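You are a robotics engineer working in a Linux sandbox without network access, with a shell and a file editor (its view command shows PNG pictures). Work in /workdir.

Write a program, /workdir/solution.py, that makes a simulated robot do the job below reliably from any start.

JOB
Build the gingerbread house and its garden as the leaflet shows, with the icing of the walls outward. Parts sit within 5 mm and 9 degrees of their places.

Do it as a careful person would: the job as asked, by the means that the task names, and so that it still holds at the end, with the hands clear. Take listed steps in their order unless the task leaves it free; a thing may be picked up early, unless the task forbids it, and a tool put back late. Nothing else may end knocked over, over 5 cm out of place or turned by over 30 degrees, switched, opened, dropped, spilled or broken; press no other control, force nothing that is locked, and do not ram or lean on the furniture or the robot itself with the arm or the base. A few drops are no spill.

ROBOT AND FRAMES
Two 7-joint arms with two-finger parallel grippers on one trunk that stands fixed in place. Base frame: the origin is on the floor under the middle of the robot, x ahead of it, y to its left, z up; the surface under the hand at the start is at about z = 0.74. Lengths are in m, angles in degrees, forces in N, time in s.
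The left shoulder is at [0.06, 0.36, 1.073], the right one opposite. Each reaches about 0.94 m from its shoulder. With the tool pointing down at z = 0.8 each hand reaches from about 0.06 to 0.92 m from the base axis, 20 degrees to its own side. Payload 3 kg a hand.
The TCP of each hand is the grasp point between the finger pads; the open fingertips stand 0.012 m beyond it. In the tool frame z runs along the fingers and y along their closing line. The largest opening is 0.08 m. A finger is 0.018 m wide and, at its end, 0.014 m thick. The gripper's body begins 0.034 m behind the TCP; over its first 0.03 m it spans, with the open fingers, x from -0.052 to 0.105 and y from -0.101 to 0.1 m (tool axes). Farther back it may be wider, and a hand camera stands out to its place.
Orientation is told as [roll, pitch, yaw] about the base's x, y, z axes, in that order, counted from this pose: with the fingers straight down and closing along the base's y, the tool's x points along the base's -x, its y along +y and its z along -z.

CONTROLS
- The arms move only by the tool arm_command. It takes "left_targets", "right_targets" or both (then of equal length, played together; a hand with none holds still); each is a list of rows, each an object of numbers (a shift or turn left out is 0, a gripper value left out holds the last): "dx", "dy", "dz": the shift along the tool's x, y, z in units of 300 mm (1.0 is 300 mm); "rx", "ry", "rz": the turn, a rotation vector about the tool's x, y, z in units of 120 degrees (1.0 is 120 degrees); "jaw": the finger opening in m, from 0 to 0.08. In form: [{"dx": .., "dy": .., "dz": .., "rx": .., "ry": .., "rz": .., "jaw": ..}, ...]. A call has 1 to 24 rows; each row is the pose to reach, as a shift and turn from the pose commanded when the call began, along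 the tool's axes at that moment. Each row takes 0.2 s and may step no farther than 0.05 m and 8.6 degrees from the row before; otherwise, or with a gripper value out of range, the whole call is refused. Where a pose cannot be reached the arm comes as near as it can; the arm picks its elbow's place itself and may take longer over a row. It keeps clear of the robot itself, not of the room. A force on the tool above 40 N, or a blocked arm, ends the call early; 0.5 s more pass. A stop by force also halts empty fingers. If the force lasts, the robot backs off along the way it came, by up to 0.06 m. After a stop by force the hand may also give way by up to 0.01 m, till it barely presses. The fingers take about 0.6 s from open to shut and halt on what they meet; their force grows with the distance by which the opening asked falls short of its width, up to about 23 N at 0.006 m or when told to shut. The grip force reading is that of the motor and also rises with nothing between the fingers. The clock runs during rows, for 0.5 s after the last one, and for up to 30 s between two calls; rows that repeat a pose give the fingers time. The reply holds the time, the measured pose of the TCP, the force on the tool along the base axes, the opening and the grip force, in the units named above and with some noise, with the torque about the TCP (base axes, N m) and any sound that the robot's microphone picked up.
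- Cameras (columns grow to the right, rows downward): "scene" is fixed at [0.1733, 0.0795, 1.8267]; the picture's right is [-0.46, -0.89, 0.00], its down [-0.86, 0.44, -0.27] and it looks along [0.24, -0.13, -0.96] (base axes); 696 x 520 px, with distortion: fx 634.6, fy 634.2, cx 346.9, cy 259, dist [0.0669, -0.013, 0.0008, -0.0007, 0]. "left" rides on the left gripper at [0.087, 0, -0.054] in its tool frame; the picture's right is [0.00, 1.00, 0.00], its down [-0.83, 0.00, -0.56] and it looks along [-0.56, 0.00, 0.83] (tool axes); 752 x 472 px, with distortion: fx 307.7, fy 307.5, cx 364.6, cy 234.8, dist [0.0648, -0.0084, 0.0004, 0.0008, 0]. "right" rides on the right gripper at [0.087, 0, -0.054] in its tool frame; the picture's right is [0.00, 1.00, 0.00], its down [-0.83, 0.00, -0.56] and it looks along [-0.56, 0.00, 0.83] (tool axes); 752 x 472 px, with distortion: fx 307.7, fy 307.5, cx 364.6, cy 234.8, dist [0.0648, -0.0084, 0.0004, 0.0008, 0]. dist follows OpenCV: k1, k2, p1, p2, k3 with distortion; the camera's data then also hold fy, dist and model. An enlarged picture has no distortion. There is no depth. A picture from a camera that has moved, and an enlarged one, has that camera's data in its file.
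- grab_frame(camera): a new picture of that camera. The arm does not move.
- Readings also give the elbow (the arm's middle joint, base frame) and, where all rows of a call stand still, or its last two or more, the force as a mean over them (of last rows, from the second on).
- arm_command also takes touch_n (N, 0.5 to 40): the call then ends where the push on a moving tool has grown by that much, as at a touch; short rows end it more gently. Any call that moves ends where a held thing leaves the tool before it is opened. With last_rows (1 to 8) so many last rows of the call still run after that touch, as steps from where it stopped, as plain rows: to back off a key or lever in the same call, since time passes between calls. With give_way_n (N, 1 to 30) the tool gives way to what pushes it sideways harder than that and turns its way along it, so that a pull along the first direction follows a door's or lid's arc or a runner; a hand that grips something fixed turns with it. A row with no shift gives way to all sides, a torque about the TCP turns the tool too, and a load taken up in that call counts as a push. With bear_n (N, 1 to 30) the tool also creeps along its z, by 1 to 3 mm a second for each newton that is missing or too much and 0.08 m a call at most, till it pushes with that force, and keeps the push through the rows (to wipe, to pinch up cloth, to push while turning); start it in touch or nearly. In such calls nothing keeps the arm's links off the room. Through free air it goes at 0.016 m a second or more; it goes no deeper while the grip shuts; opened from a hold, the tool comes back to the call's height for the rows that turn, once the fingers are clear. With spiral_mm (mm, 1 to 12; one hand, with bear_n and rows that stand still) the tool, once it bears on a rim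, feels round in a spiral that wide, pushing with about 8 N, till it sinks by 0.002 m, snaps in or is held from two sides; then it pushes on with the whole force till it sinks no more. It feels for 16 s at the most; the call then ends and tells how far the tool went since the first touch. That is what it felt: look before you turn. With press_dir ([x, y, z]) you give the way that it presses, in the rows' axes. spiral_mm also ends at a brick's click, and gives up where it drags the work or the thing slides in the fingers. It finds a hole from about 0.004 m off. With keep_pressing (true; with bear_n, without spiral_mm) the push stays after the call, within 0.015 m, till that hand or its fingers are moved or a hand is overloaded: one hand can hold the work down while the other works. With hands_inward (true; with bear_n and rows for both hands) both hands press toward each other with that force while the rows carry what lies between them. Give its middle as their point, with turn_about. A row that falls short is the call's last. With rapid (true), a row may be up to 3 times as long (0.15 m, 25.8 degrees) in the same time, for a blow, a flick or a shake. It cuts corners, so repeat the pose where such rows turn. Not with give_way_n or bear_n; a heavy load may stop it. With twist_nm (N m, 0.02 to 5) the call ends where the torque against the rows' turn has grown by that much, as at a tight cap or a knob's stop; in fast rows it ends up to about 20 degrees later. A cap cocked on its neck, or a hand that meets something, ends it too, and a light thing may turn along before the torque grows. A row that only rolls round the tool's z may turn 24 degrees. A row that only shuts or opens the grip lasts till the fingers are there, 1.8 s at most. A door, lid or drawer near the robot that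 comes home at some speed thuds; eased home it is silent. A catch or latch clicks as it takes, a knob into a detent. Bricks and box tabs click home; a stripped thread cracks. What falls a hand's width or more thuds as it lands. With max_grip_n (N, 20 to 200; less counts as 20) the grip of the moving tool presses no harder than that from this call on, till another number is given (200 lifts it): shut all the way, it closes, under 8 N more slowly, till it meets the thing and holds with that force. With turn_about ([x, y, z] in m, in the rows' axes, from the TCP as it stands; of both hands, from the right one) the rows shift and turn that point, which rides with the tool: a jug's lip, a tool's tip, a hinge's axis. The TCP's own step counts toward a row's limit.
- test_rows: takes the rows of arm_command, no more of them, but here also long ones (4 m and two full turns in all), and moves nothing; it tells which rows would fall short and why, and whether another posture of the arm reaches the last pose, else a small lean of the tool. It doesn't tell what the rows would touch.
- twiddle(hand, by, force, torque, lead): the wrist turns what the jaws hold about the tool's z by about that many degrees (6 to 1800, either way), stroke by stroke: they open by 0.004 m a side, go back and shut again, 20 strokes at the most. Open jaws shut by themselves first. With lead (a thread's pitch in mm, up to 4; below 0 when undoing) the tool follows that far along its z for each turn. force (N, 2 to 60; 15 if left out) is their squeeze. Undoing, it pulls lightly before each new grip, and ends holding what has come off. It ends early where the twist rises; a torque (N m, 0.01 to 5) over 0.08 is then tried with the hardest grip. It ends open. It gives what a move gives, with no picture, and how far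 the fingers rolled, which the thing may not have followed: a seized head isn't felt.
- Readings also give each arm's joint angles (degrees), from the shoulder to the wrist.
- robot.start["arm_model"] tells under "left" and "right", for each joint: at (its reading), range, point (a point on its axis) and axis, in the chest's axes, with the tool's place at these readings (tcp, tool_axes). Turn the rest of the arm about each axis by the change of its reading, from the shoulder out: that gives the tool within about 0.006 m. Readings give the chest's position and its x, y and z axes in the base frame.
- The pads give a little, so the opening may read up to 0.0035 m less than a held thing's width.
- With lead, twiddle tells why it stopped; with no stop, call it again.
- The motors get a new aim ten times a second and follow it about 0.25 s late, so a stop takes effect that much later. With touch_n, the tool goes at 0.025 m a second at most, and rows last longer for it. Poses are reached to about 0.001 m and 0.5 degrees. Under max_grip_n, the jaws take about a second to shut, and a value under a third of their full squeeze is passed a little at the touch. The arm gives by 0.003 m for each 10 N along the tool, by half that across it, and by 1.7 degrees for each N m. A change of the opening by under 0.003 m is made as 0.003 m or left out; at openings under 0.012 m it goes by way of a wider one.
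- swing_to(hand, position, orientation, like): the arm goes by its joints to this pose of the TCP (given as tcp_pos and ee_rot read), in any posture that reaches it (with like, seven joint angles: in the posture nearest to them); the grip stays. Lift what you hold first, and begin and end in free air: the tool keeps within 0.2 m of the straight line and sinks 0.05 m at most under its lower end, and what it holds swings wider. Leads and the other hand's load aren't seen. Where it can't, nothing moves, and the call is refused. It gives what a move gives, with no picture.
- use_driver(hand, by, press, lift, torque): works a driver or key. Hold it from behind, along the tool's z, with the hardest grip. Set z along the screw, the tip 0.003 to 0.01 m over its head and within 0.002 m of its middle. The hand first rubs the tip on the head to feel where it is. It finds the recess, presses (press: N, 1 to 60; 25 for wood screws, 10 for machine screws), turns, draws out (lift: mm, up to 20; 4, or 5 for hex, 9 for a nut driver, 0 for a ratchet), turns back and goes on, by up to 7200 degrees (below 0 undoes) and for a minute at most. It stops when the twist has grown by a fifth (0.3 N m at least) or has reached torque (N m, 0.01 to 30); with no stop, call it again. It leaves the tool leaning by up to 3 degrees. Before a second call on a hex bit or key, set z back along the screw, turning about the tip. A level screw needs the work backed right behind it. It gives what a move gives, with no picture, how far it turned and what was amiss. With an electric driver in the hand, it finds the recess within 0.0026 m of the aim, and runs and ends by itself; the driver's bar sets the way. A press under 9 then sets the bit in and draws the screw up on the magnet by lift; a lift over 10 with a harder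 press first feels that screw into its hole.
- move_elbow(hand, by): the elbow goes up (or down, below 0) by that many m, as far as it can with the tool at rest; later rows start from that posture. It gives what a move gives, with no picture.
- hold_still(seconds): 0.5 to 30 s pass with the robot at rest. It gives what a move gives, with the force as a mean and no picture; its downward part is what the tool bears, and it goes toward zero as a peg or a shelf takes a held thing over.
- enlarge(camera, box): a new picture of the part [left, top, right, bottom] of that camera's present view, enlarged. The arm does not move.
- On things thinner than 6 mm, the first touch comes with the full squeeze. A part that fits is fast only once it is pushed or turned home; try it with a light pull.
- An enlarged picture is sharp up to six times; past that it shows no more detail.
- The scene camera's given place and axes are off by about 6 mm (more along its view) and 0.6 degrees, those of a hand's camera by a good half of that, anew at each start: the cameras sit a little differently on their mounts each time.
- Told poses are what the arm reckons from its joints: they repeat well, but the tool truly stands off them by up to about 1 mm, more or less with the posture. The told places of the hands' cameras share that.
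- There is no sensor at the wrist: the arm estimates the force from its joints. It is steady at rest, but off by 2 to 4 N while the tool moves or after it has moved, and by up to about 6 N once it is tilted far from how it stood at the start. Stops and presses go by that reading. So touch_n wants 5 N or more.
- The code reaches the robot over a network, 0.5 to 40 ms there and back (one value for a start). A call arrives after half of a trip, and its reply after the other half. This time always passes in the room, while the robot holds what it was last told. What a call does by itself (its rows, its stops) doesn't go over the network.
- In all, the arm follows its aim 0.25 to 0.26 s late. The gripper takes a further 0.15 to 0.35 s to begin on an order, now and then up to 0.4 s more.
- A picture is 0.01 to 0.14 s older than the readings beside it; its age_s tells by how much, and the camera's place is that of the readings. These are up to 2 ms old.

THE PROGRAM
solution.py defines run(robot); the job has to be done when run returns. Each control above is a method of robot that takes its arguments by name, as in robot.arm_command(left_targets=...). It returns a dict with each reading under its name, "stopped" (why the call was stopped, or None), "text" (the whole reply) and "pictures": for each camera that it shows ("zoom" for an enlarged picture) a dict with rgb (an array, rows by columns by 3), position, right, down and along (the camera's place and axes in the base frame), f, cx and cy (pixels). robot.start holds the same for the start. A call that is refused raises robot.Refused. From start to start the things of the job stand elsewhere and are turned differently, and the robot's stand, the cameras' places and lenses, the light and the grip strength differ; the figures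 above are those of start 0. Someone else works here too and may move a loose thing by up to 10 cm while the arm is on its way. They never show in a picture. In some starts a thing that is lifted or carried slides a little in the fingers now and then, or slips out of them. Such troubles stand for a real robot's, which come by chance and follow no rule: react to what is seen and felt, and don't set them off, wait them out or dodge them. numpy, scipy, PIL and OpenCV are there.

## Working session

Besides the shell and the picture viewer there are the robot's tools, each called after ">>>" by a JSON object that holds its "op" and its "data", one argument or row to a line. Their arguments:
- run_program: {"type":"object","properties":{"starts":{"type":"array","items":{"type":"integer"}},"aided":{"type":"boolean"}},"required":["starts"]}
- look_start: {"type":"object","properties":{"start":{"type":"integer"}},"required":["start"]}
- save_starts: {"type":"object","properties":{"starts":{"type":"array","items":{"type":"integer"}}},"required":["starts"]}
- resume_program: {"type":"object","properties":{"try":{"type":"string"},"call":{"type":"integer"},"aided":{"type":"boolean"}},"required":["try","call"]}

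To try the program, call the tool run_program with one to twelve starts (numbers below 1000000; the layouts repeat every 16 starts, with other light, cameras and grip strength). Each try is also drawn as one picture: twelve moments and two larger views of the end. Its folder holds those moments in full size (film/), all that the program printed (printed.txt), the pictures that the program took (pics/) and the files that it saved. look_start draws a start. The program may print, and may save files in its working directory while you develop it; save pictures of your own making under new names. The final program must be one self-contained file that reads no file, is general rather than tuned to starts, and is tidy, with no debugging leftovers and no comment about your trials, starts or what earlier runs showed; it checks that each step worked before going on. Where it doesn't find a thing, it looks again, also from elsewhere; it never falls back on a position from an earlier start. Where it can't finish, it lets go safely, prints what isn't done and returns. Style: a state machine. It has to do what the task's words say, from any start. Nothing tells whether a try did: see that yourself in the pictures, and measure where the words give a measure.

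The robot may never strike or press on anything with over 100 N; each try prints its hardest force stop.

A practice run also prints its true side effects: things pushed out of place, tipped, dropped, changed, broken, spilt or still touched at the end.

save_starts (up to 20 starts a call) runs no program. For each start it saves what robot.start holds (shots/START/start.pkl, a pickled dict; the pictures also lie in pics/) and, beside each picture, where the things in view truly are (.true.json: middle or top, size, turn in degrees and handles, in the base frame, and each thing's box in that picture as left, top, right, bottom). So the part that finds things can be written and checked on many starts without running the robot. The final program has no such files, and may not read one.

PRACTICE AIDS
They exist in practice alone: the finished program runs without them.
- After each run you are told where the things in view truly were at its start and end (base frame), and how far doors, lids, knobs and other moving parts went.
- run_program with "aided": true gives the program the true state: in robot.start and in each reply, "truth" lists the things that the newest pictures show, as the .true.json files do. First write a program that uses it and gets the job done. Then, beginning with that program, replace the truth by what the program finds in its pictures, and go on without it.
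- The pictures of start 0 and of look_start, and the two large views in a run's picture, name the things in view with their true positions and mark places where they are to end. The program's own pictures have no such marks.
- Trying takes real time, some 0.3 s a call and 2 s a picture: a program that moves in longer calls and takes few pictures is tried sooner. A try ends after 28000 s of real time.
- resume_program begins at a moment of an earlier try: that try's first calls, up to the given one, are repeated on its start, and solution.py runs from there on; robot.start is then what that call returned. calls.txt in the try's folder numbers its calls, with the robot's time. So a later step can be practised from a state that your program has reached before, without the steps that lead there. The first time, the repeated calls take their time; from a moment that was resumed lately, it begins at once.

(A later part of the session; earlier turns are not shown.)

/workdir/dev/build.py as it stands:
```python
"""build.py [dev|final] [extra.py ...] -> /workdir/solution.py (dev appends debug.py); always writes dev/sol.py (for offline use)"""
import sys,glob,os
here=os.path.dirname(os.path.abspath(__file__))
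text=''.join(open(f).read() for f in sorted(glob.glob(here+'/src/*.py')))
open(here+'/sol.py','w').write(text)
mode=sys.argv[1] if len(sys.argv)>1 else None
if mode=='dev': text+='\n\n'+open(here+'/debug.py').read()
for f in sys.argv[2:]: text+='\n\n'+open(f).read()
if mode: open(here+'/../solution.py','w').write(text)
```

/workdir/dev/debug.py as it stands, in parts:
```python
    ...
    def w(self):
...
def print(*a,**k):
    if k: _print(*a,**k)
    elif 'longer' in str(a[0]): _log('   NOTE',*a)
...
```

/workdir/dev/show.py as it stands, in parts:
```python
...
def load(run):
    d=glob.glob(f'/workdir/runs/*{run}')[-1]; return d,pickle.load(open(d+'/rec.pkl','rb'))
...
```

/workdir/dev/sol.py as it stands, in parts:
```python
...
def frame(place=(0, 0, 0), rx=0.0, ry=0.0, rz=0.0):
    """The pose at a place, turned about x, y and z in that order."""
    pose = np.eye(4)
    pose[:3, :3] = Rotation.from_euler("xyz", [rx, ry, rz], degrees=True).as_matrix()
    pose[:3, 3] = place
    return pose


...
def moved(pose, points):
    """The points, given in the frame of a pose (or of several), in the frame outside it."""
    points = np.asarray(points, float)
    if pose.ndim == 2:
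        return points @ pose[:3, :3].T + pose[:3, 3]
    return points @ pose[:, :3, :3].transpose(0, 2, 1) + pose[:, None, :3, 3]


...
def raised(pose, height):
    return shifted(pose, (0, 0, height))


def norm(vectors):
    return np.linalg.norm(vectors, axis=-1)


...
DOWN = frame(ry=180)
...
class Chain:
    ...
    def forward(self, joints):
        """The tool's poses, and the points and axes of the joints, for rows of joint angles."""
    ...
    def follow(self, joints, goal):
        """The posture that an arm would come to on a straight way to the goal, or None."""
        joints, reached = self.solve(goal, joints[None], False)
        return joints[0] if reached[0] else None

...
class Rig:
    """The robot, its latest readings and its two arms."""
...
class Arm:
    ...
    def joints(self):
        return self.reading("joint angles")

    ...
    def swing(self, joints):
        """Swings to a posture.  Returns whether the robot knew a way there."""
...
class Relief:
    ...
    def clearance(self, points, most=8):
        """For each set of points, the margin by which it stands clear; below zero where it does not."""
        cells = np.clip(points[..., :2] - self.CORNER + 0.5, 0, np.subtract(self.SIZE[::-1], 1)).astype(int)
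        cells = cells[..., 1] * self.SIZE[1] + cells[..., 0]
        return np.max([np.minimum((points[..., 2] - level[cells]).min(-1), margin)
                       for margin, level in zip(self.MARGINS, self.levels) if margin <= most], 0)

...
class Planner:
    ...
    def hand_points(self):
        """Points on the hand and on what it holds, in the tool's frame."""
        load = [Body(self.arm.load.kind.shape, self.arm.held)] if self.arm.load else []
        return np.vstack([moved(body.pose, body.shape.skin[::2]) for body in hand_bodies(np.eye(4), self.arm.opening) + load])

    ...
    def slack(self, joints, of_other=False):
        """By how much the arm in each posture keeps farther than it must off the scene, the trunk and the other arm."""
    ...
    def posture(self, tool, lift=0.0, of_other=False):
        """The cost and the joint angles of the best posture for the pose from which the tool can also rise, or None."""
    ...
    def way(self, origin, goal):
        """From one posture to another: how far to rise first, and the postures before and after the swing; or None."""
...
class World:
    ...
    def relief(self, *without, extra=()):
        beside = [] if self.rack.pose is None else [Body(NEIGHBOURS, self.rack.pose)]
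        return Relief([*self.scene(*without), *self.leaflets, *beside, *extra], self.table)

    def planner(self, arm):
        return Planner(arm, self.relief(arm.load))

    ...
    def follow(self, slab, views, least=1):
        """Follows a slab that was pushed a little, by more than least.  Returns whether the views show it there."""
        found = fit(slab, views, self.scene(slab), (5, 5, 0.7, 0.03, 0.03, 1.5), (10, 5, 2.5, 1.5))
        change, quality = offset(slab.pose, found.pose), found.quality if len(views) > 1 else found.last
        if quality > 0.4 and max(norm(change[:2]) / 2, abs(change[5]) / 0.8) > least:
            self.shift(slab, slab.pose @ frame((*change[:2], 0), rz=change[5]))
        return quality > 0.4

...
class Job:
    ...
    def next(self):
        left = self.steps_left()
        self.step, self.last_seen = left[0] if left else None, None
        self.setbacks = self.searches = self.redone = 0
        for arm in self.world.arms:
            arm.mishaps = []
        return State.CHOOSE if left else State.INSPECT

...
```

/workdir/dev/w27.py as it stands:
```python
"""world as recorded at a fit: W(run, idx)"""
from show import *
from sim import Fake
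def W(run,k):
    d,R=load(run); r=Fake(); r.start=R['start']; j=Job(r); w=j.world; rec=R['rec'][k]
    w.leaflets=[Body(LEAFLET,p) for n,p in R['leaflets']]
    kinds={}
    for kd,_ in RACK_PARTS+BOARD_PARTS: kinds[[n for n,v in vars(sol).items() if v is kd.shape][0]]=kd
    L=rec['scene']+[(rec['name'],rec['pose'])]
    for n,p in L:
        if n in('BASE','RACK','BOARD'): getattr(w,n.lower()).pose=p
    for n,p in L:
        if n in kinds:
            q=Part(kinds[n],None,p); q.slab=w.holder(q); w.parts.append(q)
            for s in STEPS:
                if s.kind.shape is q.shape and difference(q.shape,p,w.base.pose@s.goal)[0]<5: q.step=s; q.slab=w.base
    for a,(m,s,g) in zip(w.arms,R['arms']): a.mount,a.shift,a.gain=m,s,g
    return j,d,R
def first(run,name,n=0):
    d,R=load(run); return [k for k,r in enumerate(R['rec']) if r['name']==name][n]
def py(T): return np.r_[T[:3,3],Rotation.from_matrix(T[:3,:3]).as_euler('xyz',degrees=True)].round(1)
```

View /workdir/pics/a.png

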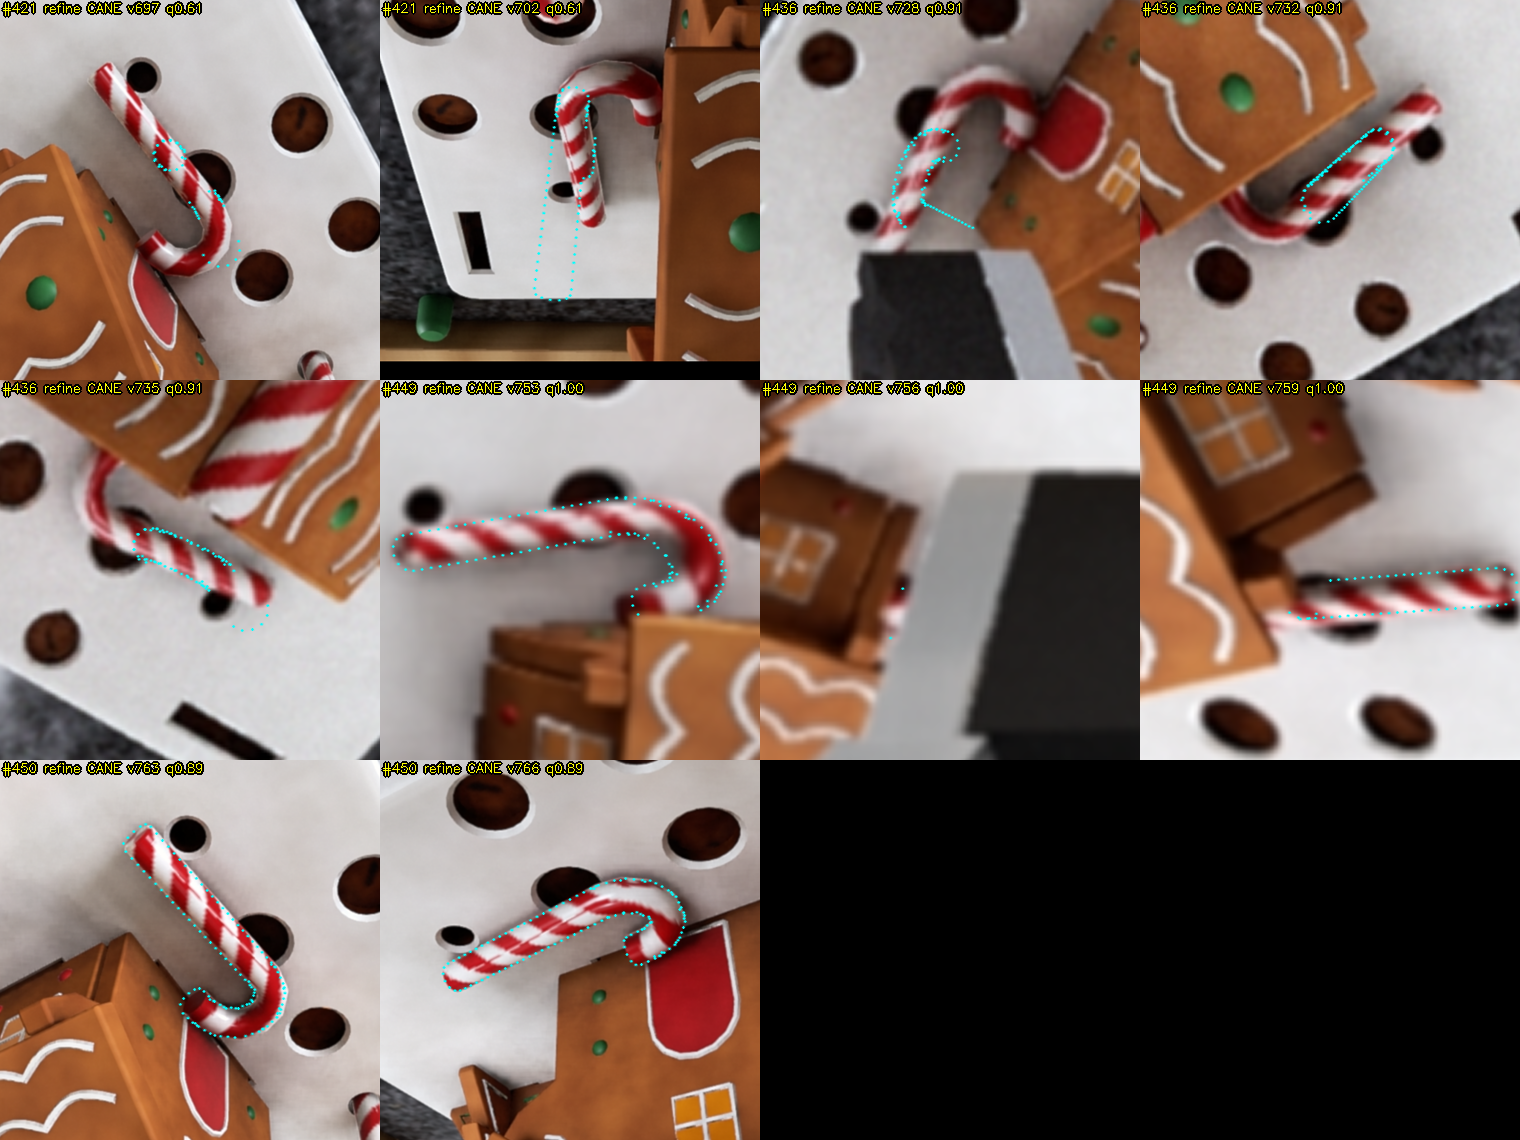

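```bash
cd /workdir; cat > dev/slips.py <<'E'
import glob,re,sys
tot=0
for d in sorted(glob.glob('/workdir/runs/0*_start*')):
    try: L=open(d+'/log.txt').read().split('\n')
    except: continue
    if int(d.split('/')[-1][:3])<int(sys.argv[1]): continue
    picks=sum(' PICK ' in l for l in L)
    if picks<8: continue
    tot+=1; ev=[]; pick=0; st=''; clock=0
    for i,l in enumerate(L):
        m=re.match(r'(-?\d+) ([A-Z_]+) call (\d+) clock (\d+)',l)
        if m:
            step,st,clock=m[1],m[2],int(m[4])
            if st=='CARRY' and prev=='PICK': pick=clock
            prev=st
        if ('STOP' in l and 'left the tool' in l) or 'slipped out' in l:
            nxt=next((int(m[4]) for k in L[i:] if (m:=re.match(r'(-?\d+) ([A-Z_]+) call (\d+) clock (\d+)',k))),0)
            skipped=any('SKIPPED' in k for k in L[i:next((j for j in range(i,len(L)) if re.match(rf'{int(step)+1} ',L[j])),len(L))])
            e=f'{step}:{st[:4]}+{nxt-pick}{"!" if skipped else ""}'
            if not ev or ev[-1].split(':')[0]!=step or 'STOP' in l: ev.append(e)
    print(d.split('/')[-1][:3],d.split('start')[-1],picks,*ev,end=' | ')
print(tot)
E
python dev/slips.py 10
```

```text
011 17 8 | 023 19 20 | 023 22 24 | 023 25 31 | 023 26 25 | 024 48 23 0:MEAS+64 11:CARR+0! 15:MEAS+43 | 024 49 20 | 024 50 25 | 024 51 27 11:RECO+53! 16:CARR+11 | 024 52 23 | 024 54 22 | 024 56 22 8:CARR+3 | 024 59 19 | 027 64 22 | 027 65 25 | 027 66 23 | 027 67 24 | 027 69 21 13:CARR+3 14:CARR+1 | 027 71 25 | 027 72 22 2:CARR+2 5:CARR+3 18:CARR+6 | 027 75 29 | 027 78 20 | 027 79 22 | 029 80 24 8:CARR+3 | 029 81 27 12:PICK+96 | 029 82 24 | 029 83 24 10:CARR+4 11:CARR+3 13:MEAS+23! | 029 84 21 | 029 85 23 18:PICK+44 | 029 86 21 17:CARR+1 | 029 87 25 | 029 88 8 4:CARR+3! | 029 91 23 | 029 94 23 4:CARR+2 | 029 95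 22 | 35
```

```bash
cd /workdir; sed -n 679,701p runs/029_start83/log.txt | cut -c1-260; sed -n 660,680p runs/029_start83/calls.txt | cut -c1-150; grep -h "opening.*width 9.8" runs/029*/log.txt | awk '{printf "%s/%s ", $2,$4}'
```

```text
13 STUDY call 645 clock 1138
   #402 fit_part CANE v[650, 654] q=0.54/0.09 s56 d=[-0.1  0.9  0.6  1.8  0.6 -0.3]
13 PLAN call 654 clock 1162
   candy cane right cost 2.8 w 9.8 hold [  17.    0.   54.    0.    0. -180.] gap 7 tool [ 391.  -261.7  812.    -0.8   -5.    87.6]
13 PICK call 654 clock 1162
   #403 approach CANE v[658] q=0.92/0.92 s87 d=[ 0.6 -0.4  0.2 -0.9  0.   0.9]
   opening 9.4 squeeze 8 width 9.8
13 CARRY call 662 clock 1177
   cost 0.8 gap 7 drop 1.5 height 26 tool [431.5 -81.8 813.8  -0.    0.   90.4]
13 ALIGN call 665 clock 1185
   #404 follow BASE v[667] q=0.95/0.95 s100 d=[-0.   0.3 -0.5 -0.   0.  -0. ]
   #405 anchor BASE v[667] q=0.95/0.95 s100 d=[-0.   0.3 -0.5 -0.  -0.  -0. ]
   #406 has_turned CANE v[667] q=0.64/0.64 s27 d=[ 0.1 -0.2 -0.  -0.2 -0.1  0.1]
   #407 rival CANE v[667] q=0.54/0.54 s15 d=[ 8.   0.1 -2.5  0.  -6.1 -0.1]
   #408 rival CANE v[667] q=0.56/0.56 s15 d=[ 2.2 -0.1 -1.  -0.1 -1.3 -0. ]
   #409 rival CANE v[667] q=0.60/0.60 s25 d=[-9.4 -0.2  4.  -0.2 10.1  0.1]
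13 MEASURE call 667 clock 1186
   #410 follow BASE v[670] q=0.93/0.93 s104 d=[-0.3  0.2 -0.5 -0.   0.  -0. ]
   #411 anchor BASE v[670] q=0.93/0.93 s104 d=[-0.3  0.1 -0.5 -0.   0.  -0. ]
   STOP 676 swing_to stopped (right hand): the held thing left the tool; the commanded pose is now the measured one [array([ 1.3,  0.3, -2. ]), array([1.7, 0.5, 0.5])]
   SETBACK the left arm was stopped: stopped (right hand): the held thing left the tool; the commanded pose is now the measured one
   cpu 3.8
13 RECOVER call 676 clock 1200
660 1172.3 s arm_command
661 1174.7 s arm_command
662 1176.7 s arm_command
663 1178.4 s arm_command
664 1180.0 s swing_to
665 1184.9 s arm_command
666 1185.9 s hold_still
667 1186.0 s grab_frame
668 1187.5 s arm_command
669 1188.6 s hold_still
670 1188.6 s grab_frame
671 1192.1 s swing_to
672 1193.7 s swing_to
673 1194.7 s hold_still
674 1194.8 s enlarge
675 1198.8 s arm_command
676 1200.0 s swing_to
677 1201.5 s arm_command
678 1202.8 s arm_command
679 1204.2 s arm_command
680 1206.8 s swing_to
8.9/26 9.2/23 9.2/15 9.2/16 9.4/8 9.4/13 9.4/10 9.4/8 9.2/10 9.2/16 8.9/27 8.9/27 8.9/28 8.9/28 9.2/23 9.2/24 9.0/20 9.2/13 9.4/14 9.0/15 9.4/15 9.4/15 
```

```bash
cd /workdir; sed -n '/^15 CHOOSE call 828/,$p' runs/029_start83/log.txt | grep -v "rival\|follow\|anchor\|   at " | sed -n 22,120p | cut -c1-210
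```

```text
15 PLAN call 861 clock 1676
   cpu 149.3
   green gumdrop right cost 11.6 w 17.5 hold [ 7.  0. 21.  0. 36.  0.] gap 7 tool [ 481.9 -314.7  778.8    0.    36.1   35.2]
15 PICK call 861 clock 1676
   #472 approach GREEN_GUMDROP v[866] q=1.00/1.00 s20 d=[-0.1  0.   0.3 -0.   0.2  0. ]
   opening 16.0 squeeze 5 width 17.5
15 CARRY call 870 clock 1722
   cost 8.1 gap 7 drop 3.5 height 26 tool [ 423.9  -23.7  774.8    0.    36.  -179.7]
15 ALIGN call 872 clock 1729
   #475 has_turned GREEN_GUMDROP v[874] q=0.81/0.81 s7 d=[ 0.5  0.1  0.2  0.  -0.1 -0. ]
15 SEAT call 874 clock 1730
   STOP 875 arm_command row 8 (right hand): the force on the tool changed by as much as was asked; the commanded pose now lies on the row's line, as far along as the tool got [array([ 0. , -0.2, -0.2]), array([
   SETBACK the right hand was held up
15 RECOVER call 875 clock 1733
15 CARRY call 876 clock 1734
   cost 8.0 gap 7 drop 3.5 height 26 tool [ 423.9  -23.7  774.8    0.    36.  -179.7]
15 ALIGN call 877 clock 1735
   #482 has_turned GREEN_GUMDROP v[879] q=0.80/0.80 s7 d=[ 0.8  0.   0.4  0.  -0.1 -0. ]
15 MEASURE call 879 clock 1736
   #491 measure GREEN_GUMDROP v[888, 885, 882] q=0.32/0.34 s5 d=[ 0.7  0.4  0.5  1.2  1.3 -0.1]
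   #492 measure GREEN_GUMDROP v[888, 885, 882] q=0.30/0.33 s6 d=[0.4 0.4 6.8 1.1 3.7 0. ]
   #493 measure GREEN_GUMDROP v[888, 885, 882] q=0.13/0.16 s3 d=[ 0.5 -0.5 -1.1 -0.2 -4.1  0.7]
   #494 measure GREEN_GUMDROP v[888, 885, 882] q=0.40/0.41 s7 d=[ 0.1  1.2  1.4  1.2 -1.1 -1.3]
   #495 measure GREEN_GUMDROP v[888, 885, 882] q=0.34/0.37 s5 d=[ 4.1  0.1 -0.9  0.  -4.3  0. ]
   #496 measure GREEN_GUMDROP v[888, 885, 882] q=0.32/0.36 s6 d=[ 7.  -0.2 -1.5 -0.5 -8.  -0. ]
   held [  6.1   1.2   0.3   1.4 -18.1  -1.1]
15 ALIGN call 888 clock 1748
   #499 has_turned GREEN_GUMDROP v[890] q=0.37/0.37 s6 d=[-0.2 -0.4 -0.  -0.   0.   0. ]
15 ALIGN call 892 clock 1752
   #503 has_turned GREEN_GUMDROP v[894] q=0.36/0.36 s6 d=[-0.3  0.3 -0.1  0.   0.  -0. ]
15 SEAT call 894 clock 1753
   STOP 895 arm_command row 4 (right hand): the force on the tool changed by as much as was asked; the commanded pose now lies on the row's line, as far along as the tool got [array([ 0. , -0.5, -1.3]), array([
   SETBACK the right hand was held up
15 RECOVER call 895 clock 1755
15 CARRY call 896 clock 1756
   cost 8.7 gap 7 drop 3.5 height 26 tool [ 423.6  -23.1  773.2   -2.    54.1 -180. ]
15 ALIGN call 897 clock 1757
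   #506 has_turned GREEN_GUMDROP v[899] q=0.52/0.52 s8 d=[ 0.1  0.1 -0.1  0.  -0.  -0. ]
15 MEASURE call 899 clock 1758
   #511 measure GREEN_GUMDROP v[908, 905, 902] q=0.41/0.47 s11 d=[-2.9  0.7  1.6  2.5 10.4 -0.4]
   #512 measure GREEN_GUMDROP v[908, 905, 902] q=0.56/0.64 s10 d=[ 2.1 -0.8 -1.3 -1.  -4.4  0.3]
   #513 measure GREEN_GUMDROP v[908, 905, 902] q=0.16/0.15 s7 d=[-0.9  0.9  3.2  0.9  1.5 -1.1]
   #514 measure GREEN_GUMDROP v[908, 905, 902] q=0.32/0.32 s12 d=[-3.  -0.2  3.8 -1.4  5.5 -0.6]
   #515 measure GREEN_GUMDROP v[908, 905, 902] q=0.38/0.44 s10 d=[ 0.9 -0.3 -0.5 -0.4  0.4  0.1]
   #516 measure GREEN_GUMDROP v[908, 905, 902] q=0.31/0.35 s12 d=[ 4.7 -1.  -1.5 -1.5 -7.6  0.8]
   held [ 10.7   0.5  -7.    0.3 -22.5  -1. ]
15 ALIGN call 908 clock 1767
   #519 has_turned GREEN_GUMDROP v[910] q=0.36/0.36 s6 d=[-0.2 -0.  -0.   0.   0.  -0. ]
15 ALIGN call 912 clock 1772
   #522 has_turned GREEN_GUMDROP v[914] q=0.15/0.15 s3 d=[-0.  -0.1  0.  -0.   0.   0. ]
15 SEAT call 914 clock 1773
   #526 has_turned GREEN_GUMDROP v[920, 918] q=0.10/0.10 s2 d=[ 0.4  0.1 -0.1  0.  -0.1 -0. ]
15 RELEASE call 920 clock 1778
15 VERIFY call 923 clock 1782
   #530 judge GREEN_GUMDROP v[927, 925] q=0.21/0.21 s3 d=[ 0.1 -0.8 -0.   0.1  0.  -0. ]
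   #531 judge GREEN_GUMDROP v[927, 925] q=0.42/0.42 s8 d=[ 4.5 -1.2  3.2  0.   0.8  0.1]
   #534 judge GREEN_GUMDROP v[939, 934, 925] q=0.44/0.25 s18 d=[ 1.6 -0.8 -0.6  0.   0.2  0. ]
   #535 judge GREEN_GUMDROP v[939, 934, 925] q=0.61/0.89 s60 d=[  1.8  -1.7   8.8  -9.5  38.5 -10.2]
   SETBACK the part does not sit in its place
15 RECOVER call 939 clock 1806
15 CHOOSE call 939 clock 1806
15 STUDY call 939 clock 1806
   #536 refine GREEN_GUMDROP v[942, 945] q=0.69/0.86 s49 d=[-3.4 -2.1 14.6 -9.4 91.2  9.1]
15 PLAN call 945 clock 1813
   cpu 3.4
   green gumdrop right cost 13.4 w 17.5 hold [ 9.5  0.  14.   0.  62.   0. ] gap 7 tool [418.8 -23.7 776.8   0.  -29.7  12.1]
   NOTE detour(green gumdrop)
15 PICK call 945 clock 1813
   #537 approach GREEN_GUMDROP v[951] q=0.60/0.60 s19 d=[-0.4  0.1 -1.5  1.1 -0.   0. ]
   opening 16.3 squeeze 6 width 17.5
15 CARRY call 955 clock 1836
   SETBACK no free way for the right arm
15 RECOVER call 955 clock 1836
15 CARRY call 955 clock 1836
   SETBACK no free way for the right arm
15 RECOVER call 955 clock 1836
15 CARRY call 955 clock 1836
   SETBACK no free way for the right arm
15 RECOVER call 955 clock 1836
15 CARRY call 955 clock 1836
   cost 8.7 gap 4 drop 8 height 20 tool [418.3 -21.3 776.5 -17.2 -28.7  20.1]
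15 ALIGN call 956 clock 1840
   #538 has_turned GREEN_GUMDROP v[958] q=0.50/0.50 s8 d=[-0.5  0.1  0.1 -0.  -0.  -0. ]
15 MEASURE call 958 clock 1841
   #545 measure GREEN_GUMDROP v[967, 964, 961] q=0.64/0.93 s19 d=[ 1.3  0.2 -0.1 -0.1 -8.3 -0.1]
   #546 measure GREEN_GUMDROP v[967, 964, 961] q=0.34/0.48 s12 d=[ 3.8 -1.8  0.8 -1.8  5.6  2.8]
   #547 measure GREEN_GUMDROP v[967, 964, 961] q=0.62/0.93 s18 d=[-4.8 -0.   5.8 -0.8 21.4  0.4]
   #548 measure GREEN_GUMDROP v[967, 964, 961] q=0.58/0.87 s17 d=[-2.4 -0.1  2.4 -1.   7.2  0. ]
   #549 measure GREEN_GUMDROP v[967, 964, 961] q=0.51/0.78 s17 d=[ 1.  -0.  -1.4 -3.1  2.  -1.1]
   #550 measure GREEN_GUMDROP v[967, 964, 961] q=0.58/0.84 s18 d=[  5.7   0.   -4.4  -3.  -11.5  -2.2]
   held [ 1.3  0.2 -0.1 -0.1 -8.3 -0.1]
15 ALIGN call 967 clock 1850
   #551 has_turned GREEN_GUMDROP v[969] q=0.88/0.88 s14 d=[ 0.1 -0.2  0.1  0.  -0.2  0. ]
   SETBACK the right hand was held up
15 RECOVER call 970 clock 1853
15 CARRY call 971 clock 1853
   SETBACK the part cannot be set down with this grip
15 RECOVER call 971 clock 1853
15 CARRY call 972 clock 1854
```

```bash
cd /workdir/dev; cat > t34.py <<'E'
from w27 import *
j,d,R=W('029_start83',537); w=j.world; arm=w.arms[1]
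pl=w.planner(arm)
tool=frame((418.8,-23.7,801.8),0,-29.7,12.1)@DOWN
c,q=pl.posture(tool,65); print(c,q.round())
print('slack',pl.slack(q[None],True))
goal=frame((450,-330,800),0,30,20)@DOWN; g=pl.posture(goal)[1]
pts=pl.hand_points()
jj=q
for lift in pl.LIFTS:
    jj=arm.chain.follow(jj,raised(tool,lift))
    if jj is None: print(lift,None); break
    path=np.linspace(jj,g,30)
    print(lift,jj.round(),pl.relief.clearance(moved(raised(tool,lift),pts),24),pl.slack(jj[None],True).round(),pl.slack(path,True).min(0).round())
print(pl.way(q,g))
E
python t34.py; grep -n "REFUSED" ../runs/029_start84/log.txt | head -4 | cut -c1-600
```

```text
3.7166660959974456 [ 60.  30.   1. 141.  64. -25. -17.]
slack [[0. 0. 0. 0.]]
0 [ 60.  30.   1. 141.  64. -25. -17.] 8.0 [[0. 0. 0. 0.]] [0. 0. 0. 0.]
35 None
None
811:   REFUSED 714 swing_to was refused: it found no way there; nothing moved {'hand': 'left', 'position': [0.49, 0.224, 0.886], 'orientation': [23.013, 0.926, -88.374], 'like': [28.876, 2.983, -19.011, 152.715, -65.092, 4.874, -14.348]} [[56.9, 16.5, -70.7, 151.5, -142.9, -26.1, 42.9], [-0.3, 4.9, 1.7, 131.2, 32.3, 65.6, -137.7]]
812:   REFUSED 715 swing_to was refused: it found no way there; nothing moved {'hand': 'left', 'position': [0.558, 0.389, 0.985], 'orientation': [33.71, -11.963, -37.852], 'like': [30.385, -8.63, -35.028, 146.947, -71.259, 22.635, 23.59]} [[56.9, 16.5, -70.7, 151.5, -142.9, -26.1, 42.9], [-0.3, 4.9, 1.7, 131.2, 32.3, 65.6, -137.7]]
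813:   REFUSED 716 swing_to was refused: it found no way there; nothing moved {'hand': 'left', 'position': [0.514, 0.523, 0.981], 'orientation': [34.032, -9.007, -27.614], 'like': [18.774, -11.833, -40.57, 149.588, -74.975, 23.026, 18.849]} [[56.9, 16.5, -70.7, 151.5, -142.9, -26.1, 42.9], [-0.3, 4.9, 1.7, 131.2, 32.3, 65.6, -137.7]]
814:   REFUSED 717 swing_to was refused: it found no way there; nothing moved {'hand': 'left', 'position': [0.596, 0.294, 0.975], 'orientation': [37.425, -2.698, -59.2], 'like': [38.211, 0.495, -32.112, 139.834, -70.511, 20.581, 11.467]} [[56.9, 16.5, -70.7, 151.5, -142.9, -26.1, 42.9], [-0.3, 4.9, 1.7, 131.2, 32.3, 65.6, -137.7]]
```

```bash
cd /workdir/dev; python -c "
from w27 import *
d,R=load('029_start84'); print(R['start']['arm_model']['left']['range'])"; sed -n '795,812p' ../runs/029_start84/log.txt | grep -v "rival\|follow\|anchor" | cut -c1-200;  sed -n '812,860p' ../runs/029_start84/log.txt | grep -v "rival\|follow\|anchor" | sed -E 's/swing_to was refused: it found no way there; nothing moved//' | cut -c1-30,150-330 | uniq | head -40; grep -c REFUSED ../runs/02[79]*/log.txt | grep -v ":0"
```

```text
[[-164.0, 164.0], [-99.0, 99.0], [-164.0, 164.0], [6.0, 174.0], [-164.0, 164.0], [-33.0, 179.0], [-209.0, 119.0]]
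18 RELEASE call 695 clock 1173
18 VERIFY call 698 clock 1178
   #504 judge FENCE v[702, 700] q=0.87/0.96 s224 d=[ 0.3  0.8  0.2  0.9 -0.5 -0.5]
   #505 judge FENCE v[702, 700] q=0.87/0.97 s227 d=[ 0.4  0.9  0.2  1.2 -0.7 -0.5]
   placed [0.8 1.2] short -0.2
19 CHOOSE call 702 clock 1180
19 PLAN call 702 clock 1180
   fence left cost 8.7 w 8 hold [ 0.  0. 32.  0. -0.  0.] gap 7 tool [335.1 377.7 789.7   1.4   0.4 -90.4]
19 PICK call 702 clock 1180
   #506 approach FENCE v[708] q=0.92/0.92 s140 d=[ 0.  -0.5  0.1 -0.6 -0.   0.6]
   opening 7.3 squeeze 20 width 8
19 CARRY call 712 clock 1198
   REFUSED 714 swing_to was refused: it found no way there; nothing moved {'hand': 'left', 'position': [0.49, 0.224, 0.886], 'orientation': [23.013, 0.926, -88.374], 'like': [28.876, 2.983, -19.011, 1
   REFUSED 715 swing_to was refused: it found no way there; nothing moved {'hand': 'left', 'position': [0.558, 0.389, 0.985], 'orientation': [33.71, -11.963, -37.852], 'like': [30.385, -8.63, -35.028,
   REFUSED 715  {'hand': 'left7, -71.259, 22.635, 23.59]} [[56.9, 16.5, -70.7, 151.5, -142.9, -26.1, 42.9], [-0.3, 4.9, 1.7, 131.2, 32.3, 65.6, -137.7]]
   REFUSED 716  {'hand': 'left88, -74.975, 23.026, 18.849]} [[56.9, 16.5, -70.7, 151.5, -142.9, -26.1, 42.9], [-0.3, 4.9, 1.7, 131.2, 32.3, 65.6, -137.7]]
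   REFUSED 717  {'hand': 'left -70.511, 20.581, 11.467]} [[56.9, 16.5, -70.7, 151.5, -142.9, -26.1, 42.9], [-0.3, 4.9, 1.7, 131.2, 32.3, 65.6, -137.7]]
   REFUSED 718  {'hand': 'left7, -70.465, 17.771, 64.706]} [[56.9, 16.5, -70.7, 151.5, -142.9, -26.1, 42.9], [-0.3, 4.9, 1.7, 131.2, 32.3, 65.6, -137.7]]
   REFUSED 719  {'hand': 'left, -72.033, 20.47, -23.302]} [[56.9, 16.5, -70.7, 151.5, -142.9, -26.1, 42.9], [-0.3, 4.9, 1.7, 131.2, 32.3, 65.6, -137.7]]
   REFUSED 721  {'hand': 'left68.457, 4.861, -11.588]} [[56.9, 16.6, -70.6, 151.5, -142.9, -26.2, 42.9], [-25.3, -39.6, -5.5, 147.7, -3.6, 71.9, -8.6]]
   REFUSED 722  {'hand': 'left47, -71.259, 22.585, 23.59]} [[56.9, 16.6, -70.6, 151.5, -142.9, -26.2, 42.9], [-25.3, -39.6, -5.5, 147.7, -3.6, 71.9, -8.6]]
   REFUSED 723  {'hand': 'left8, -74.975, 22.976, 18.849]} [[56.9, 16.6, -70.6, 151.5, -142.9, -26.2, 42.9], [-25.3, -39.6, -5.5, 147.7, -3.6, 71.9, -8.6]]
   REFUSED 724  {'hand': 'left, -70.441, 20.533, 11.41]} [[56.9, 16.6, -70.6, 151.5, -142.9, -26.2, 42.9], [-25.3, -39.6, -5.5, 147.7, -3.6, 71.9, -8.6]]
   REFUSED 725  {'hand': 'left7, -70.465, 17.721, 64.706]} [[56.9, 16.6, -70.6, 151.5, -142.9, -26.2, 42.9], [-25.3, -39.6, -5.5, 147.7, -3.6, 71.9, -8.6]]
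   REFUSED 726  {'hand': 'left5, -72.033, 20.42, -23.302]} [[56.9, 16.6, -70.6, 151.5, -142.9, -26.2, 42.9], [-25.3, -39.6, -5.5, 147.7, -3.6, 71.9, -8.6]]
   SETBACK no free way for the
19 RECOVER call 726 clock 1205
19 CARRY call 726 clock 1205
   REFUSED 727  {'hand': 'left-66.054, 5.06, -13.33]} [[56.9, 16.6, -70.6, 151.5, -142.9, -26.2, 42.9], [-25.3, -39.6, -5.5, 147.7, -3.6, 71.9, -8.6]]
   REFUSED 728  {'hand': 'left47, -71.259, 22.585, 23.59]} [[56.9, 16.6, -70.6, 151.5, -142.9, -26.2, 42.9], [-25.3, -39.6, -5.5, 147.7, -3.6, 71.9, -8.6]]
   REFUSED 729  {'hand': 'left8, -74.975, 22.976, 18.849]} [[56.9, 16.6, -70.6, 151.5, -142.9, -26.2, 42.9], [-25.3, -39.6, -5.5, 147.7, -3.6, 71.9, -8.6]]
   REFUSED 730  {'hand': 'left, -70.441, 20.533, 11.41]} [[56.9, 16.6, -70.6, 151.5, -142.9, -26.2, 42.9], [-25.3, -39.6, -5.5, 147.7, -3.6, 71.9, -8.6]]
   REFUSED 731  {'hand': 'left7, -70.465, 17.721, 64.706]} [[56.9, 16.6, -70.6, 151.5, -142.9, -26.2, 42.9], [-25.3, -39.6, -5.5, 147.7, -3.6, 71.9, -8.6]]
   REFUSED 732  {'hand': 'left5, -72.033, 20.42, -23.302]} [[56.9, 16.6, -70.6, 151.5, -142.9, -26.2, 42.9], [-25.3, -39.6, -5.5, 147.7, -3.6, 71.9, -8.6]]
   REFUSED 733  {'hand': 'left68.457, 4.861, -11.588]} [[56.9, 16.6, -70.6, 151.5, -142.9, -26.2, 42.9], [-25.3, -39.6, -5.5, 147.7, -3.6, 71.9, -8.6]]
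   REFUSED 734  {'hand': 'left47, -71.259, 22.585, 23.59]} [[56.9, 16.6, -70.6, 151.5, -142.9, -26.2, 42.9], [-25.3, -39.6, -5.5, 147.7, -3.6, 71.9, -8.6]]
   REFUSED 735  {'hand': 'left8, -74.975, 22.976, 18.849]} [[56.9, 16.6, -70.6, 151.5, -142.9, -26.2, 42.9], [-25.3, -39.6, -5.5, 147.7, -3.6, 71.9, -8.6]]
   REFUSED 736  {'hand': 'left, -70.441, 20.533, 11.41]} [[56.9, 16.6, -70.6, 151.5, -142.9, -26.2, 42.9], [-25.3, -39.6, -5.5, 147.7, -3.6, 71.9, -8.6]]
   REFUSED 737  {'hand': 'left7, -70.465, 17.721, 64.706]} [[56.9, 16.6, -70.6, 151.5, -142.9, -26.2, 42.9], [-25.3, -39.6, -5.5, 147.7, -3.6, 71.9, -8.6]]
   REFUSED 738  {'hand': 'left5, -72.033, 20.42, -23.302]} [[56.9, 16.6, -70.6, 151.5, -142.9, -26.2, 42.9], [-25.3, -39.6, -5.5, 147.7, -3.6, 71.9, -8.6]]
   SETBACK no free way for the
19 RECOVER call 738 clock 1205
19 CARRY call 738 clock 1205
   REFUSED 739  {'hand': 'left-66.054, 5.06, -13.33]} [[56.9, 16.6, -70.6, 151.5, -142.9, -26.2, 42.9], [-25.3, -39.6, -5.5, 147.7, -3.6, 71.9, -8.6]]
   REFUSED 740  {'hand': 'left47, -71.259, 22.585, 23.59]} [[56.9, 16.6, -70.6, 151.5, -142.9, -26.2, 42.9], [-25.3, -39.6, -5.5, 147.7, -3.6, 71.9, -8.6]]
   REFUSED 741  {'hand': 'left8, -74.975, 22.976, 18.849]} [[56.9, 16.6, -70.6, 151.5, -142.9, -26.2, 42.9], [-25.3, -39.6, -5.5, 147.7, -3.6, 71.9, -8.6]]
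   REFUSED 742  {'hand': 'left, -70.441, 20.533, 11.41]} [[56.9, 16.6, -70.6, 151.5, -142.9, -26.2, 42.9], [-25.3, -39.6, -5.5, 147.7, -3.6, 71.9, -8.6]]
   REFUSED 743  {'hand': 'left7, -70.465, 17.721, 64.706]} [[56.9, 16.6, -70.6, 151.5, -142.9, -26.2, 42.9], [-25.3, -39.6, -5.5, 147.7, -3.6, 71.9, -8.6]]
   REFUSED 744  {'hand': 'left5, -72.033, 20.42, -23.302]} [[56.9, 16.6, -70.6, 151.5, -142.9, -26.2, 42.9], [-25.3, -39.6, -5.5, 147.7, -3.6, 71.9, -8.6]]
   REFUSED 745  {'hand': 'left68.457, 4.861, -11.588]} [[56.9, 16.6, -70.6, 151.5, -142.9, -26.2, 42.9], [-25.3, -39.6, -5.5, 147.7, -3.6, 71.9, -8.6]]
   REFUSED 746  {'hand': 'left47, -71.259, 22.585, 23.59]} [[56.9, 16.6, -70.6, 151.5, -142.9, -26.2, 42.9], [-25.3, -39.6, -5.5, 147.7, -3.6, 71.9, -8.6]]
   REFUSED 747  {'hand': 'left8, -74.975, 22.976, 18.849]} [[56.9, 16.6, -70.6, 151.5, -142.9, -26.2, 42.9], [-25.3, -39.6, -5.5, 147.7, -3.6, 71.9, -8.6]]
   REFUSED 748  {'hand': 'left, -70.441, 20.533, 11.41]} [[56.9, 16.6, -70.6, 151.5, -142.9, -26.2, 42.9], [-25.3, -39.6, -5.5, 147.7, -3.6, 71.9, -8.6]]
   REFUSED 749  {'hand': 'left7, -70.465, 17.721, 64.706]} [[56.9, 16.6, -70.6, 151.5, -142.9, -26.2, 42.9], [-25.3, -39.6, -5.5, 147.7, -3.6, 71.9, -8.6]]
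../runs/027_start65/log.txt:1
../runs/029_start81/log.txt:1
../runs/029_start84/log.txt:36
```

```bash
cd /workdir; nproc; cat > dev/x_fold.py <<'E'
def run(robot):
    rig=Rig(robot); arm=rig.arms[0]; out=[]
    rig.arms[1].swing(np.array([-25.3,-39.6,-5.5,147.7,-3.6,71.9,-8.6]))
    def go(goal):
        for _ in range(8):
            q=arm.joints; n=int(np.ceil(np.abs(goal-q).max()/60))
            if not arm.swing(q+(goal-q)/max(n,1)): return False
            if n<=1: return np.abs(arm.joints-goal).max()<8
    for q5 in (0,-143):
      for q7 in (-180,-135,-90,-45,0,43,90):
        line=f'q5 {q5} q7 {q7}:'
        base=np.array([10,-10,0,100.,q5,30,q7])
        if not go(base): out.append(line+' no base'); continue
        for q6 in (0,-8,-14,-19,-24,-29):
            g=base.copy(); g[5]=q6
            ok=arm.swing(g); line+=f' {q6}:{arm.joints[5]:.0f}' if ok else f' {q6}:REF'
        out.append(line)
    print('\n'.join(out))
E
python dev/build.py x dev/x_fold.py
```

```text
2
```

>>> {"op": "run_program", "data": {
  "starts": [0],
  "aided": true
}}

```text
start 0: the program ran to its end; ended at 126 s after 106 calls; force stops 0; side effects: none; picture: runs/038_start0/film.png
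truly, at the start (base frame, m): iced house base middle [0.47, -0.006, 0.75], turned -88.0 degrees; back gable middle [0.596, 0.32, 0.798], turned -91.0 degrees; front gable middle [0.54, 0.236, 0.798], turned -91.0 degrees; side wall middle [0.486, 0.332, 0.781], turned -91.0 degrees; side wall middle [0.485, 0.226, 0.781], turned -91.0 degrees; lower tree half middle [0.431, 0.332, 0.783], turned -91.0 degrees; gingerbread fence middle [0.376, 0.333, 0.767], turned -91.0 degrees; lower tree half middle [0.43, 0.226, 0.783], turned -91.0 degrees; gingerbread fence middle [0.375, 0.227, 0.767], turned -91.0 degrees; upper tree half middle [0.595, 0.208, 0.782], turned -91.0 degrees; roof panel middle [0.567, -0.263, 0.769], turned -90.0 degrees; candy cane middle [0.429, -0.249, 0.782], turned -90.0 degrees; upper tree half middle [0.541, 0.348, 0.782], turned -91.0 degrees; roof panel middle [0.599, -0.389, 0.769], turned 169.0 degrees; candy cane middle [0.429, -0.385, 0.782], turned -90.0 degrees; sugar stick middle [0.47, -0.175, 0.747], turned 4.0 degrees
truly, at the end (base frame, m): iced house base middle [0.47, -0.006, 0.75], turned -88.0 degrees; back gable middle [0.596, 0.32, 0.798], turned -91.0 degrees; front gable middle [0.54, 0.236, 0.798], turned -91.0 degrees; side wall middle [0.486, 0.332, 0.781], turned -91.0 degrees; side wall middle [0.485, 0.226, 0.781], turned -91.0 degrees; lower tree half middle [0.431, 0.332, 0.783], turned -91.0 degrees; gingerbread fence middle [0.376, 0.333, 0.767], turned -91.0 degrees; lower tree half middle [0.43, 0.226, 0.783], turned -91.0 degrees; gingerbread fence middle [0.375, 0.227, 0.767], turned -91.0 degrees; upper tree half middle [0.595, 0.208, 0.782], turned -91.0 degrees; roof panel middle [0.567,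 -0.263, 0.769], turned -90.0 degrees; candy cane middle [0.429, -0.249, 0.782], turned -90.0 degrees; upper tree half middle [0.541, 0.348, 0.782], turned -91.0 degrees; roof panel middle [0.599, -0.389, 0.769], turned 169.0 degrees; candy cane middle [0.429, -0.385, 0.782], turned -90.0 degrees; sugar stick middle [0.47, -0.175, 0.747], turned 4.0 degrees
q5 0 q7 -180: 0:-0 -8:-8 -14:-14 -19:-19 -24:-24 -29:-29
q5 0 q7 -135: 0:0 -8:-8 -14:-14 -19:-19 -24:-24 -29:-29
q5 0 q7 -90: 0:0 -8:-8 -14:-14 -19:-19 -24:-24 -29:-28
q5 0 q7 -45: 0:0 -8:-8 -14:-14 -19:-19 -24:-24 -29:-29
q5 0 q7 0: 0:0 -8:-8 -14:-14 -19:-19 -24:-24 -29:-29
q5 0 q7 43: 0:0 -8:-8 -14:-14 -19:-19 -24:-24 -29:-29
q5 0 q7 90: 0:1 -8:-8 -14:-14 -19:-18 -24:-24 -29:-29
q5 -143 q7 -180: 0:0 -8:-8 -14:-14 -19:-19 -24:-24 -29:-28
q5 -143 q7 -135: 0:0 -8:-8 -14:-14 -19:-19 -24:-24 -29:-29
q5 -143 q7 -90: 0:0 -8:-8 -14:-14 -19:-19 -24:-24 -29:-29
q5 -143 q7 -45: 0:0 -8:-8 -14:-14 -19:-19 -24:-24 -29:-29
q5 -143 q7 0: 0:0 -8:-7 -14:-14 -19:-19 -24:-24 -29:-29
q5 -143 q7 43: 0:0 -8:-7 -14:-14 -19:-19 -24:-24 -29:-29
q5 -143 q7 90: 0:1 -8:-7 -14:-14 -19:-19 -24:-24 -29:-29
```

```bash
cd /workdir; cat > dev/x_fold.py <<'E'
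def run(robot):
    rig=Rig(robot); arm=rig.arms[0]; out=[]
    rig.arms[1].swing(np.array([-25.3,-39.6,-5.5,147.7,-3.6,71.9,-8.6]))
    def go(goal,step=40):
        for _ in range(12):
            q=arm.joints; n=int(np.ceil(np.abs(goal-q).max()/step))
            if not arm.swing(q+(goal-q)/max(n,1)): return False
            if n<=1: return np.abs(arm.joints-goal).max()<8
    bad=np.array([56.9,16.5,-70.7,151.5,-142.9,-26.1,42.9]); hi=bad.copy(); hi[1]=0; hi[3]=120; hi[5]=10
    out.append(f'hi {go(hi)} {arm.joints}')
    out.append(f'bad {go(bad,4)} {arm.joints} {arm.tool[:3,3].round()}')
    for goal in ([28.876,2.983,-19.011,152.715,-65.092,4.874,-14.348],[30.385,-8.63,-35.028,146.947,-71.259,22.635,23.59]):
        for share in (1,.5,.25):
            g=arm.joints+share*(np.array(goal)-arm.joints); q=arm.joints
            P=arm.chain.forward(np.linspace(q,g,9))[0][:,:3,3]
            ok=arm.swing(g); out.append(f'{share} {ok} bow {norm(P-np.linspace(P[0],P[-1],9)).max():.0f} z {P[:,2].round()} x {P[:,0].min():.0f}')
            if ok: go(q,10); break
    print('\n'.join(out))
E
python dev/build.py x dev/x_fold.py
```

```text
(no output)
```

>>> {"op": "run_program", "data": {
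  "starts": [0],
  "aided": true
}}

```text
start 0: the program ran to its end; ended at 40 s after 37 calls; force stops 0; side effects: none; picture: runs/039_start0/film.png
truly, at the start (base frame, m): iced house base middle [0.47, -0.006, 0.75], turned -88.0 degrees; back gable middle [0.596, 0.32, 0.798], turned -91.0 degrees; front gable middle [0.54, 0.236, 0.798], turned -91.0 degrees; side wall middle [0.486, 0.332, 0.781], turned -91.0 degrees; side wall middle [0.485, 0.226, 0.781], turned -91.0 degrees; lower tree half middle [0.431, 0.332, 0.783], turned -91.0 degrees; gingerbread fence middle [0.376, 0.333, 0.767], turned -91.0 degrees; lower tree half middle [0.43, 0.226, 0.783], turned -91.0 degrees; gingerbread fence middle [0.375, 0.227, 0.767], turned -91.0 degrees; upper tree half middle [0.595, 0.208, 0.782], turned -91.0 degrees; roof panel middle [0.567, -0.263, 0.769], turned -90.0 degrees; candy cane middle [0.429, -0.249, 0.782], turned -90.0 degrees; upper tree half middle [0.541, 0.348, 0.782], turned -91.0 degrees; roof panel middle [0.599, -0.389, 0.769], turned 169.0 degrees; candy cane middle [0.429, -0.385, 0.782], turned -90.0 degrees; sugar stick middle [0.47, -0.175, 0.747], turned 4.0 degrees
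truly, at the end (base frame, m): iced house base middle [0.47, -0.006, 0.75], turned -88.0 degrees; back gable middle [0.596, 0.32, 0.798], turned -91.0 degrees; front gable middle [0.54, 0.236, 0.798], turned -91.0 degrees; side wall middle [0.486, 0.332, 0.781], turned -91.0 degrees; side wall middle [0.485, 0.226, 0.781], turned -91.0 degrees; lower tree half middle [0.431, 0.332, 0.783], turned -91.0 degrees; gingerbread fence middle [0.376, 0.333, 0.767], turned -91.0 degrees; lower tree half middle [0.43, 0.226, 0.783], turned -91.0 degrees; gingerbread fence middle [0.375, 0.227, 0.767], turned -91.0 degrees; upper tree half middle [0.595, 0.208, 0.782], turned -91.0 degrees; roof panel middle [0.567, -0.263, 0.769], turned -90.0 degrees; candy cane middle [0.429, -0.249, 0.782], turned -90.0 degrees; upper tree half middle [0.541, 0.348, 0.782], turned -91.0 degrees; roof panel middle [0.599, -0.389, 0.769], turned 169.0 degrees; candy cane middle [0.429, -0.385, 0.782], turned -90.0 degrees; sugar stick middle [0.47, -0.175, 0.747], turned 4.0 degrees
hi False [  29.6    0.   -43.4  120.  -143.1   10.    43. ]
bad True [  57.2   16.7  -71.2  151.7 -142.   -26.1   41.8] [334. 378. 849.]
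1 True bow 39 z [849. 842. 841. 843. 849. 856. 866. 876. 886.] x 334
1 True bow 62 z [849. 848. 855. 868. 887. 910. 934. 960. 985.] x 333
```

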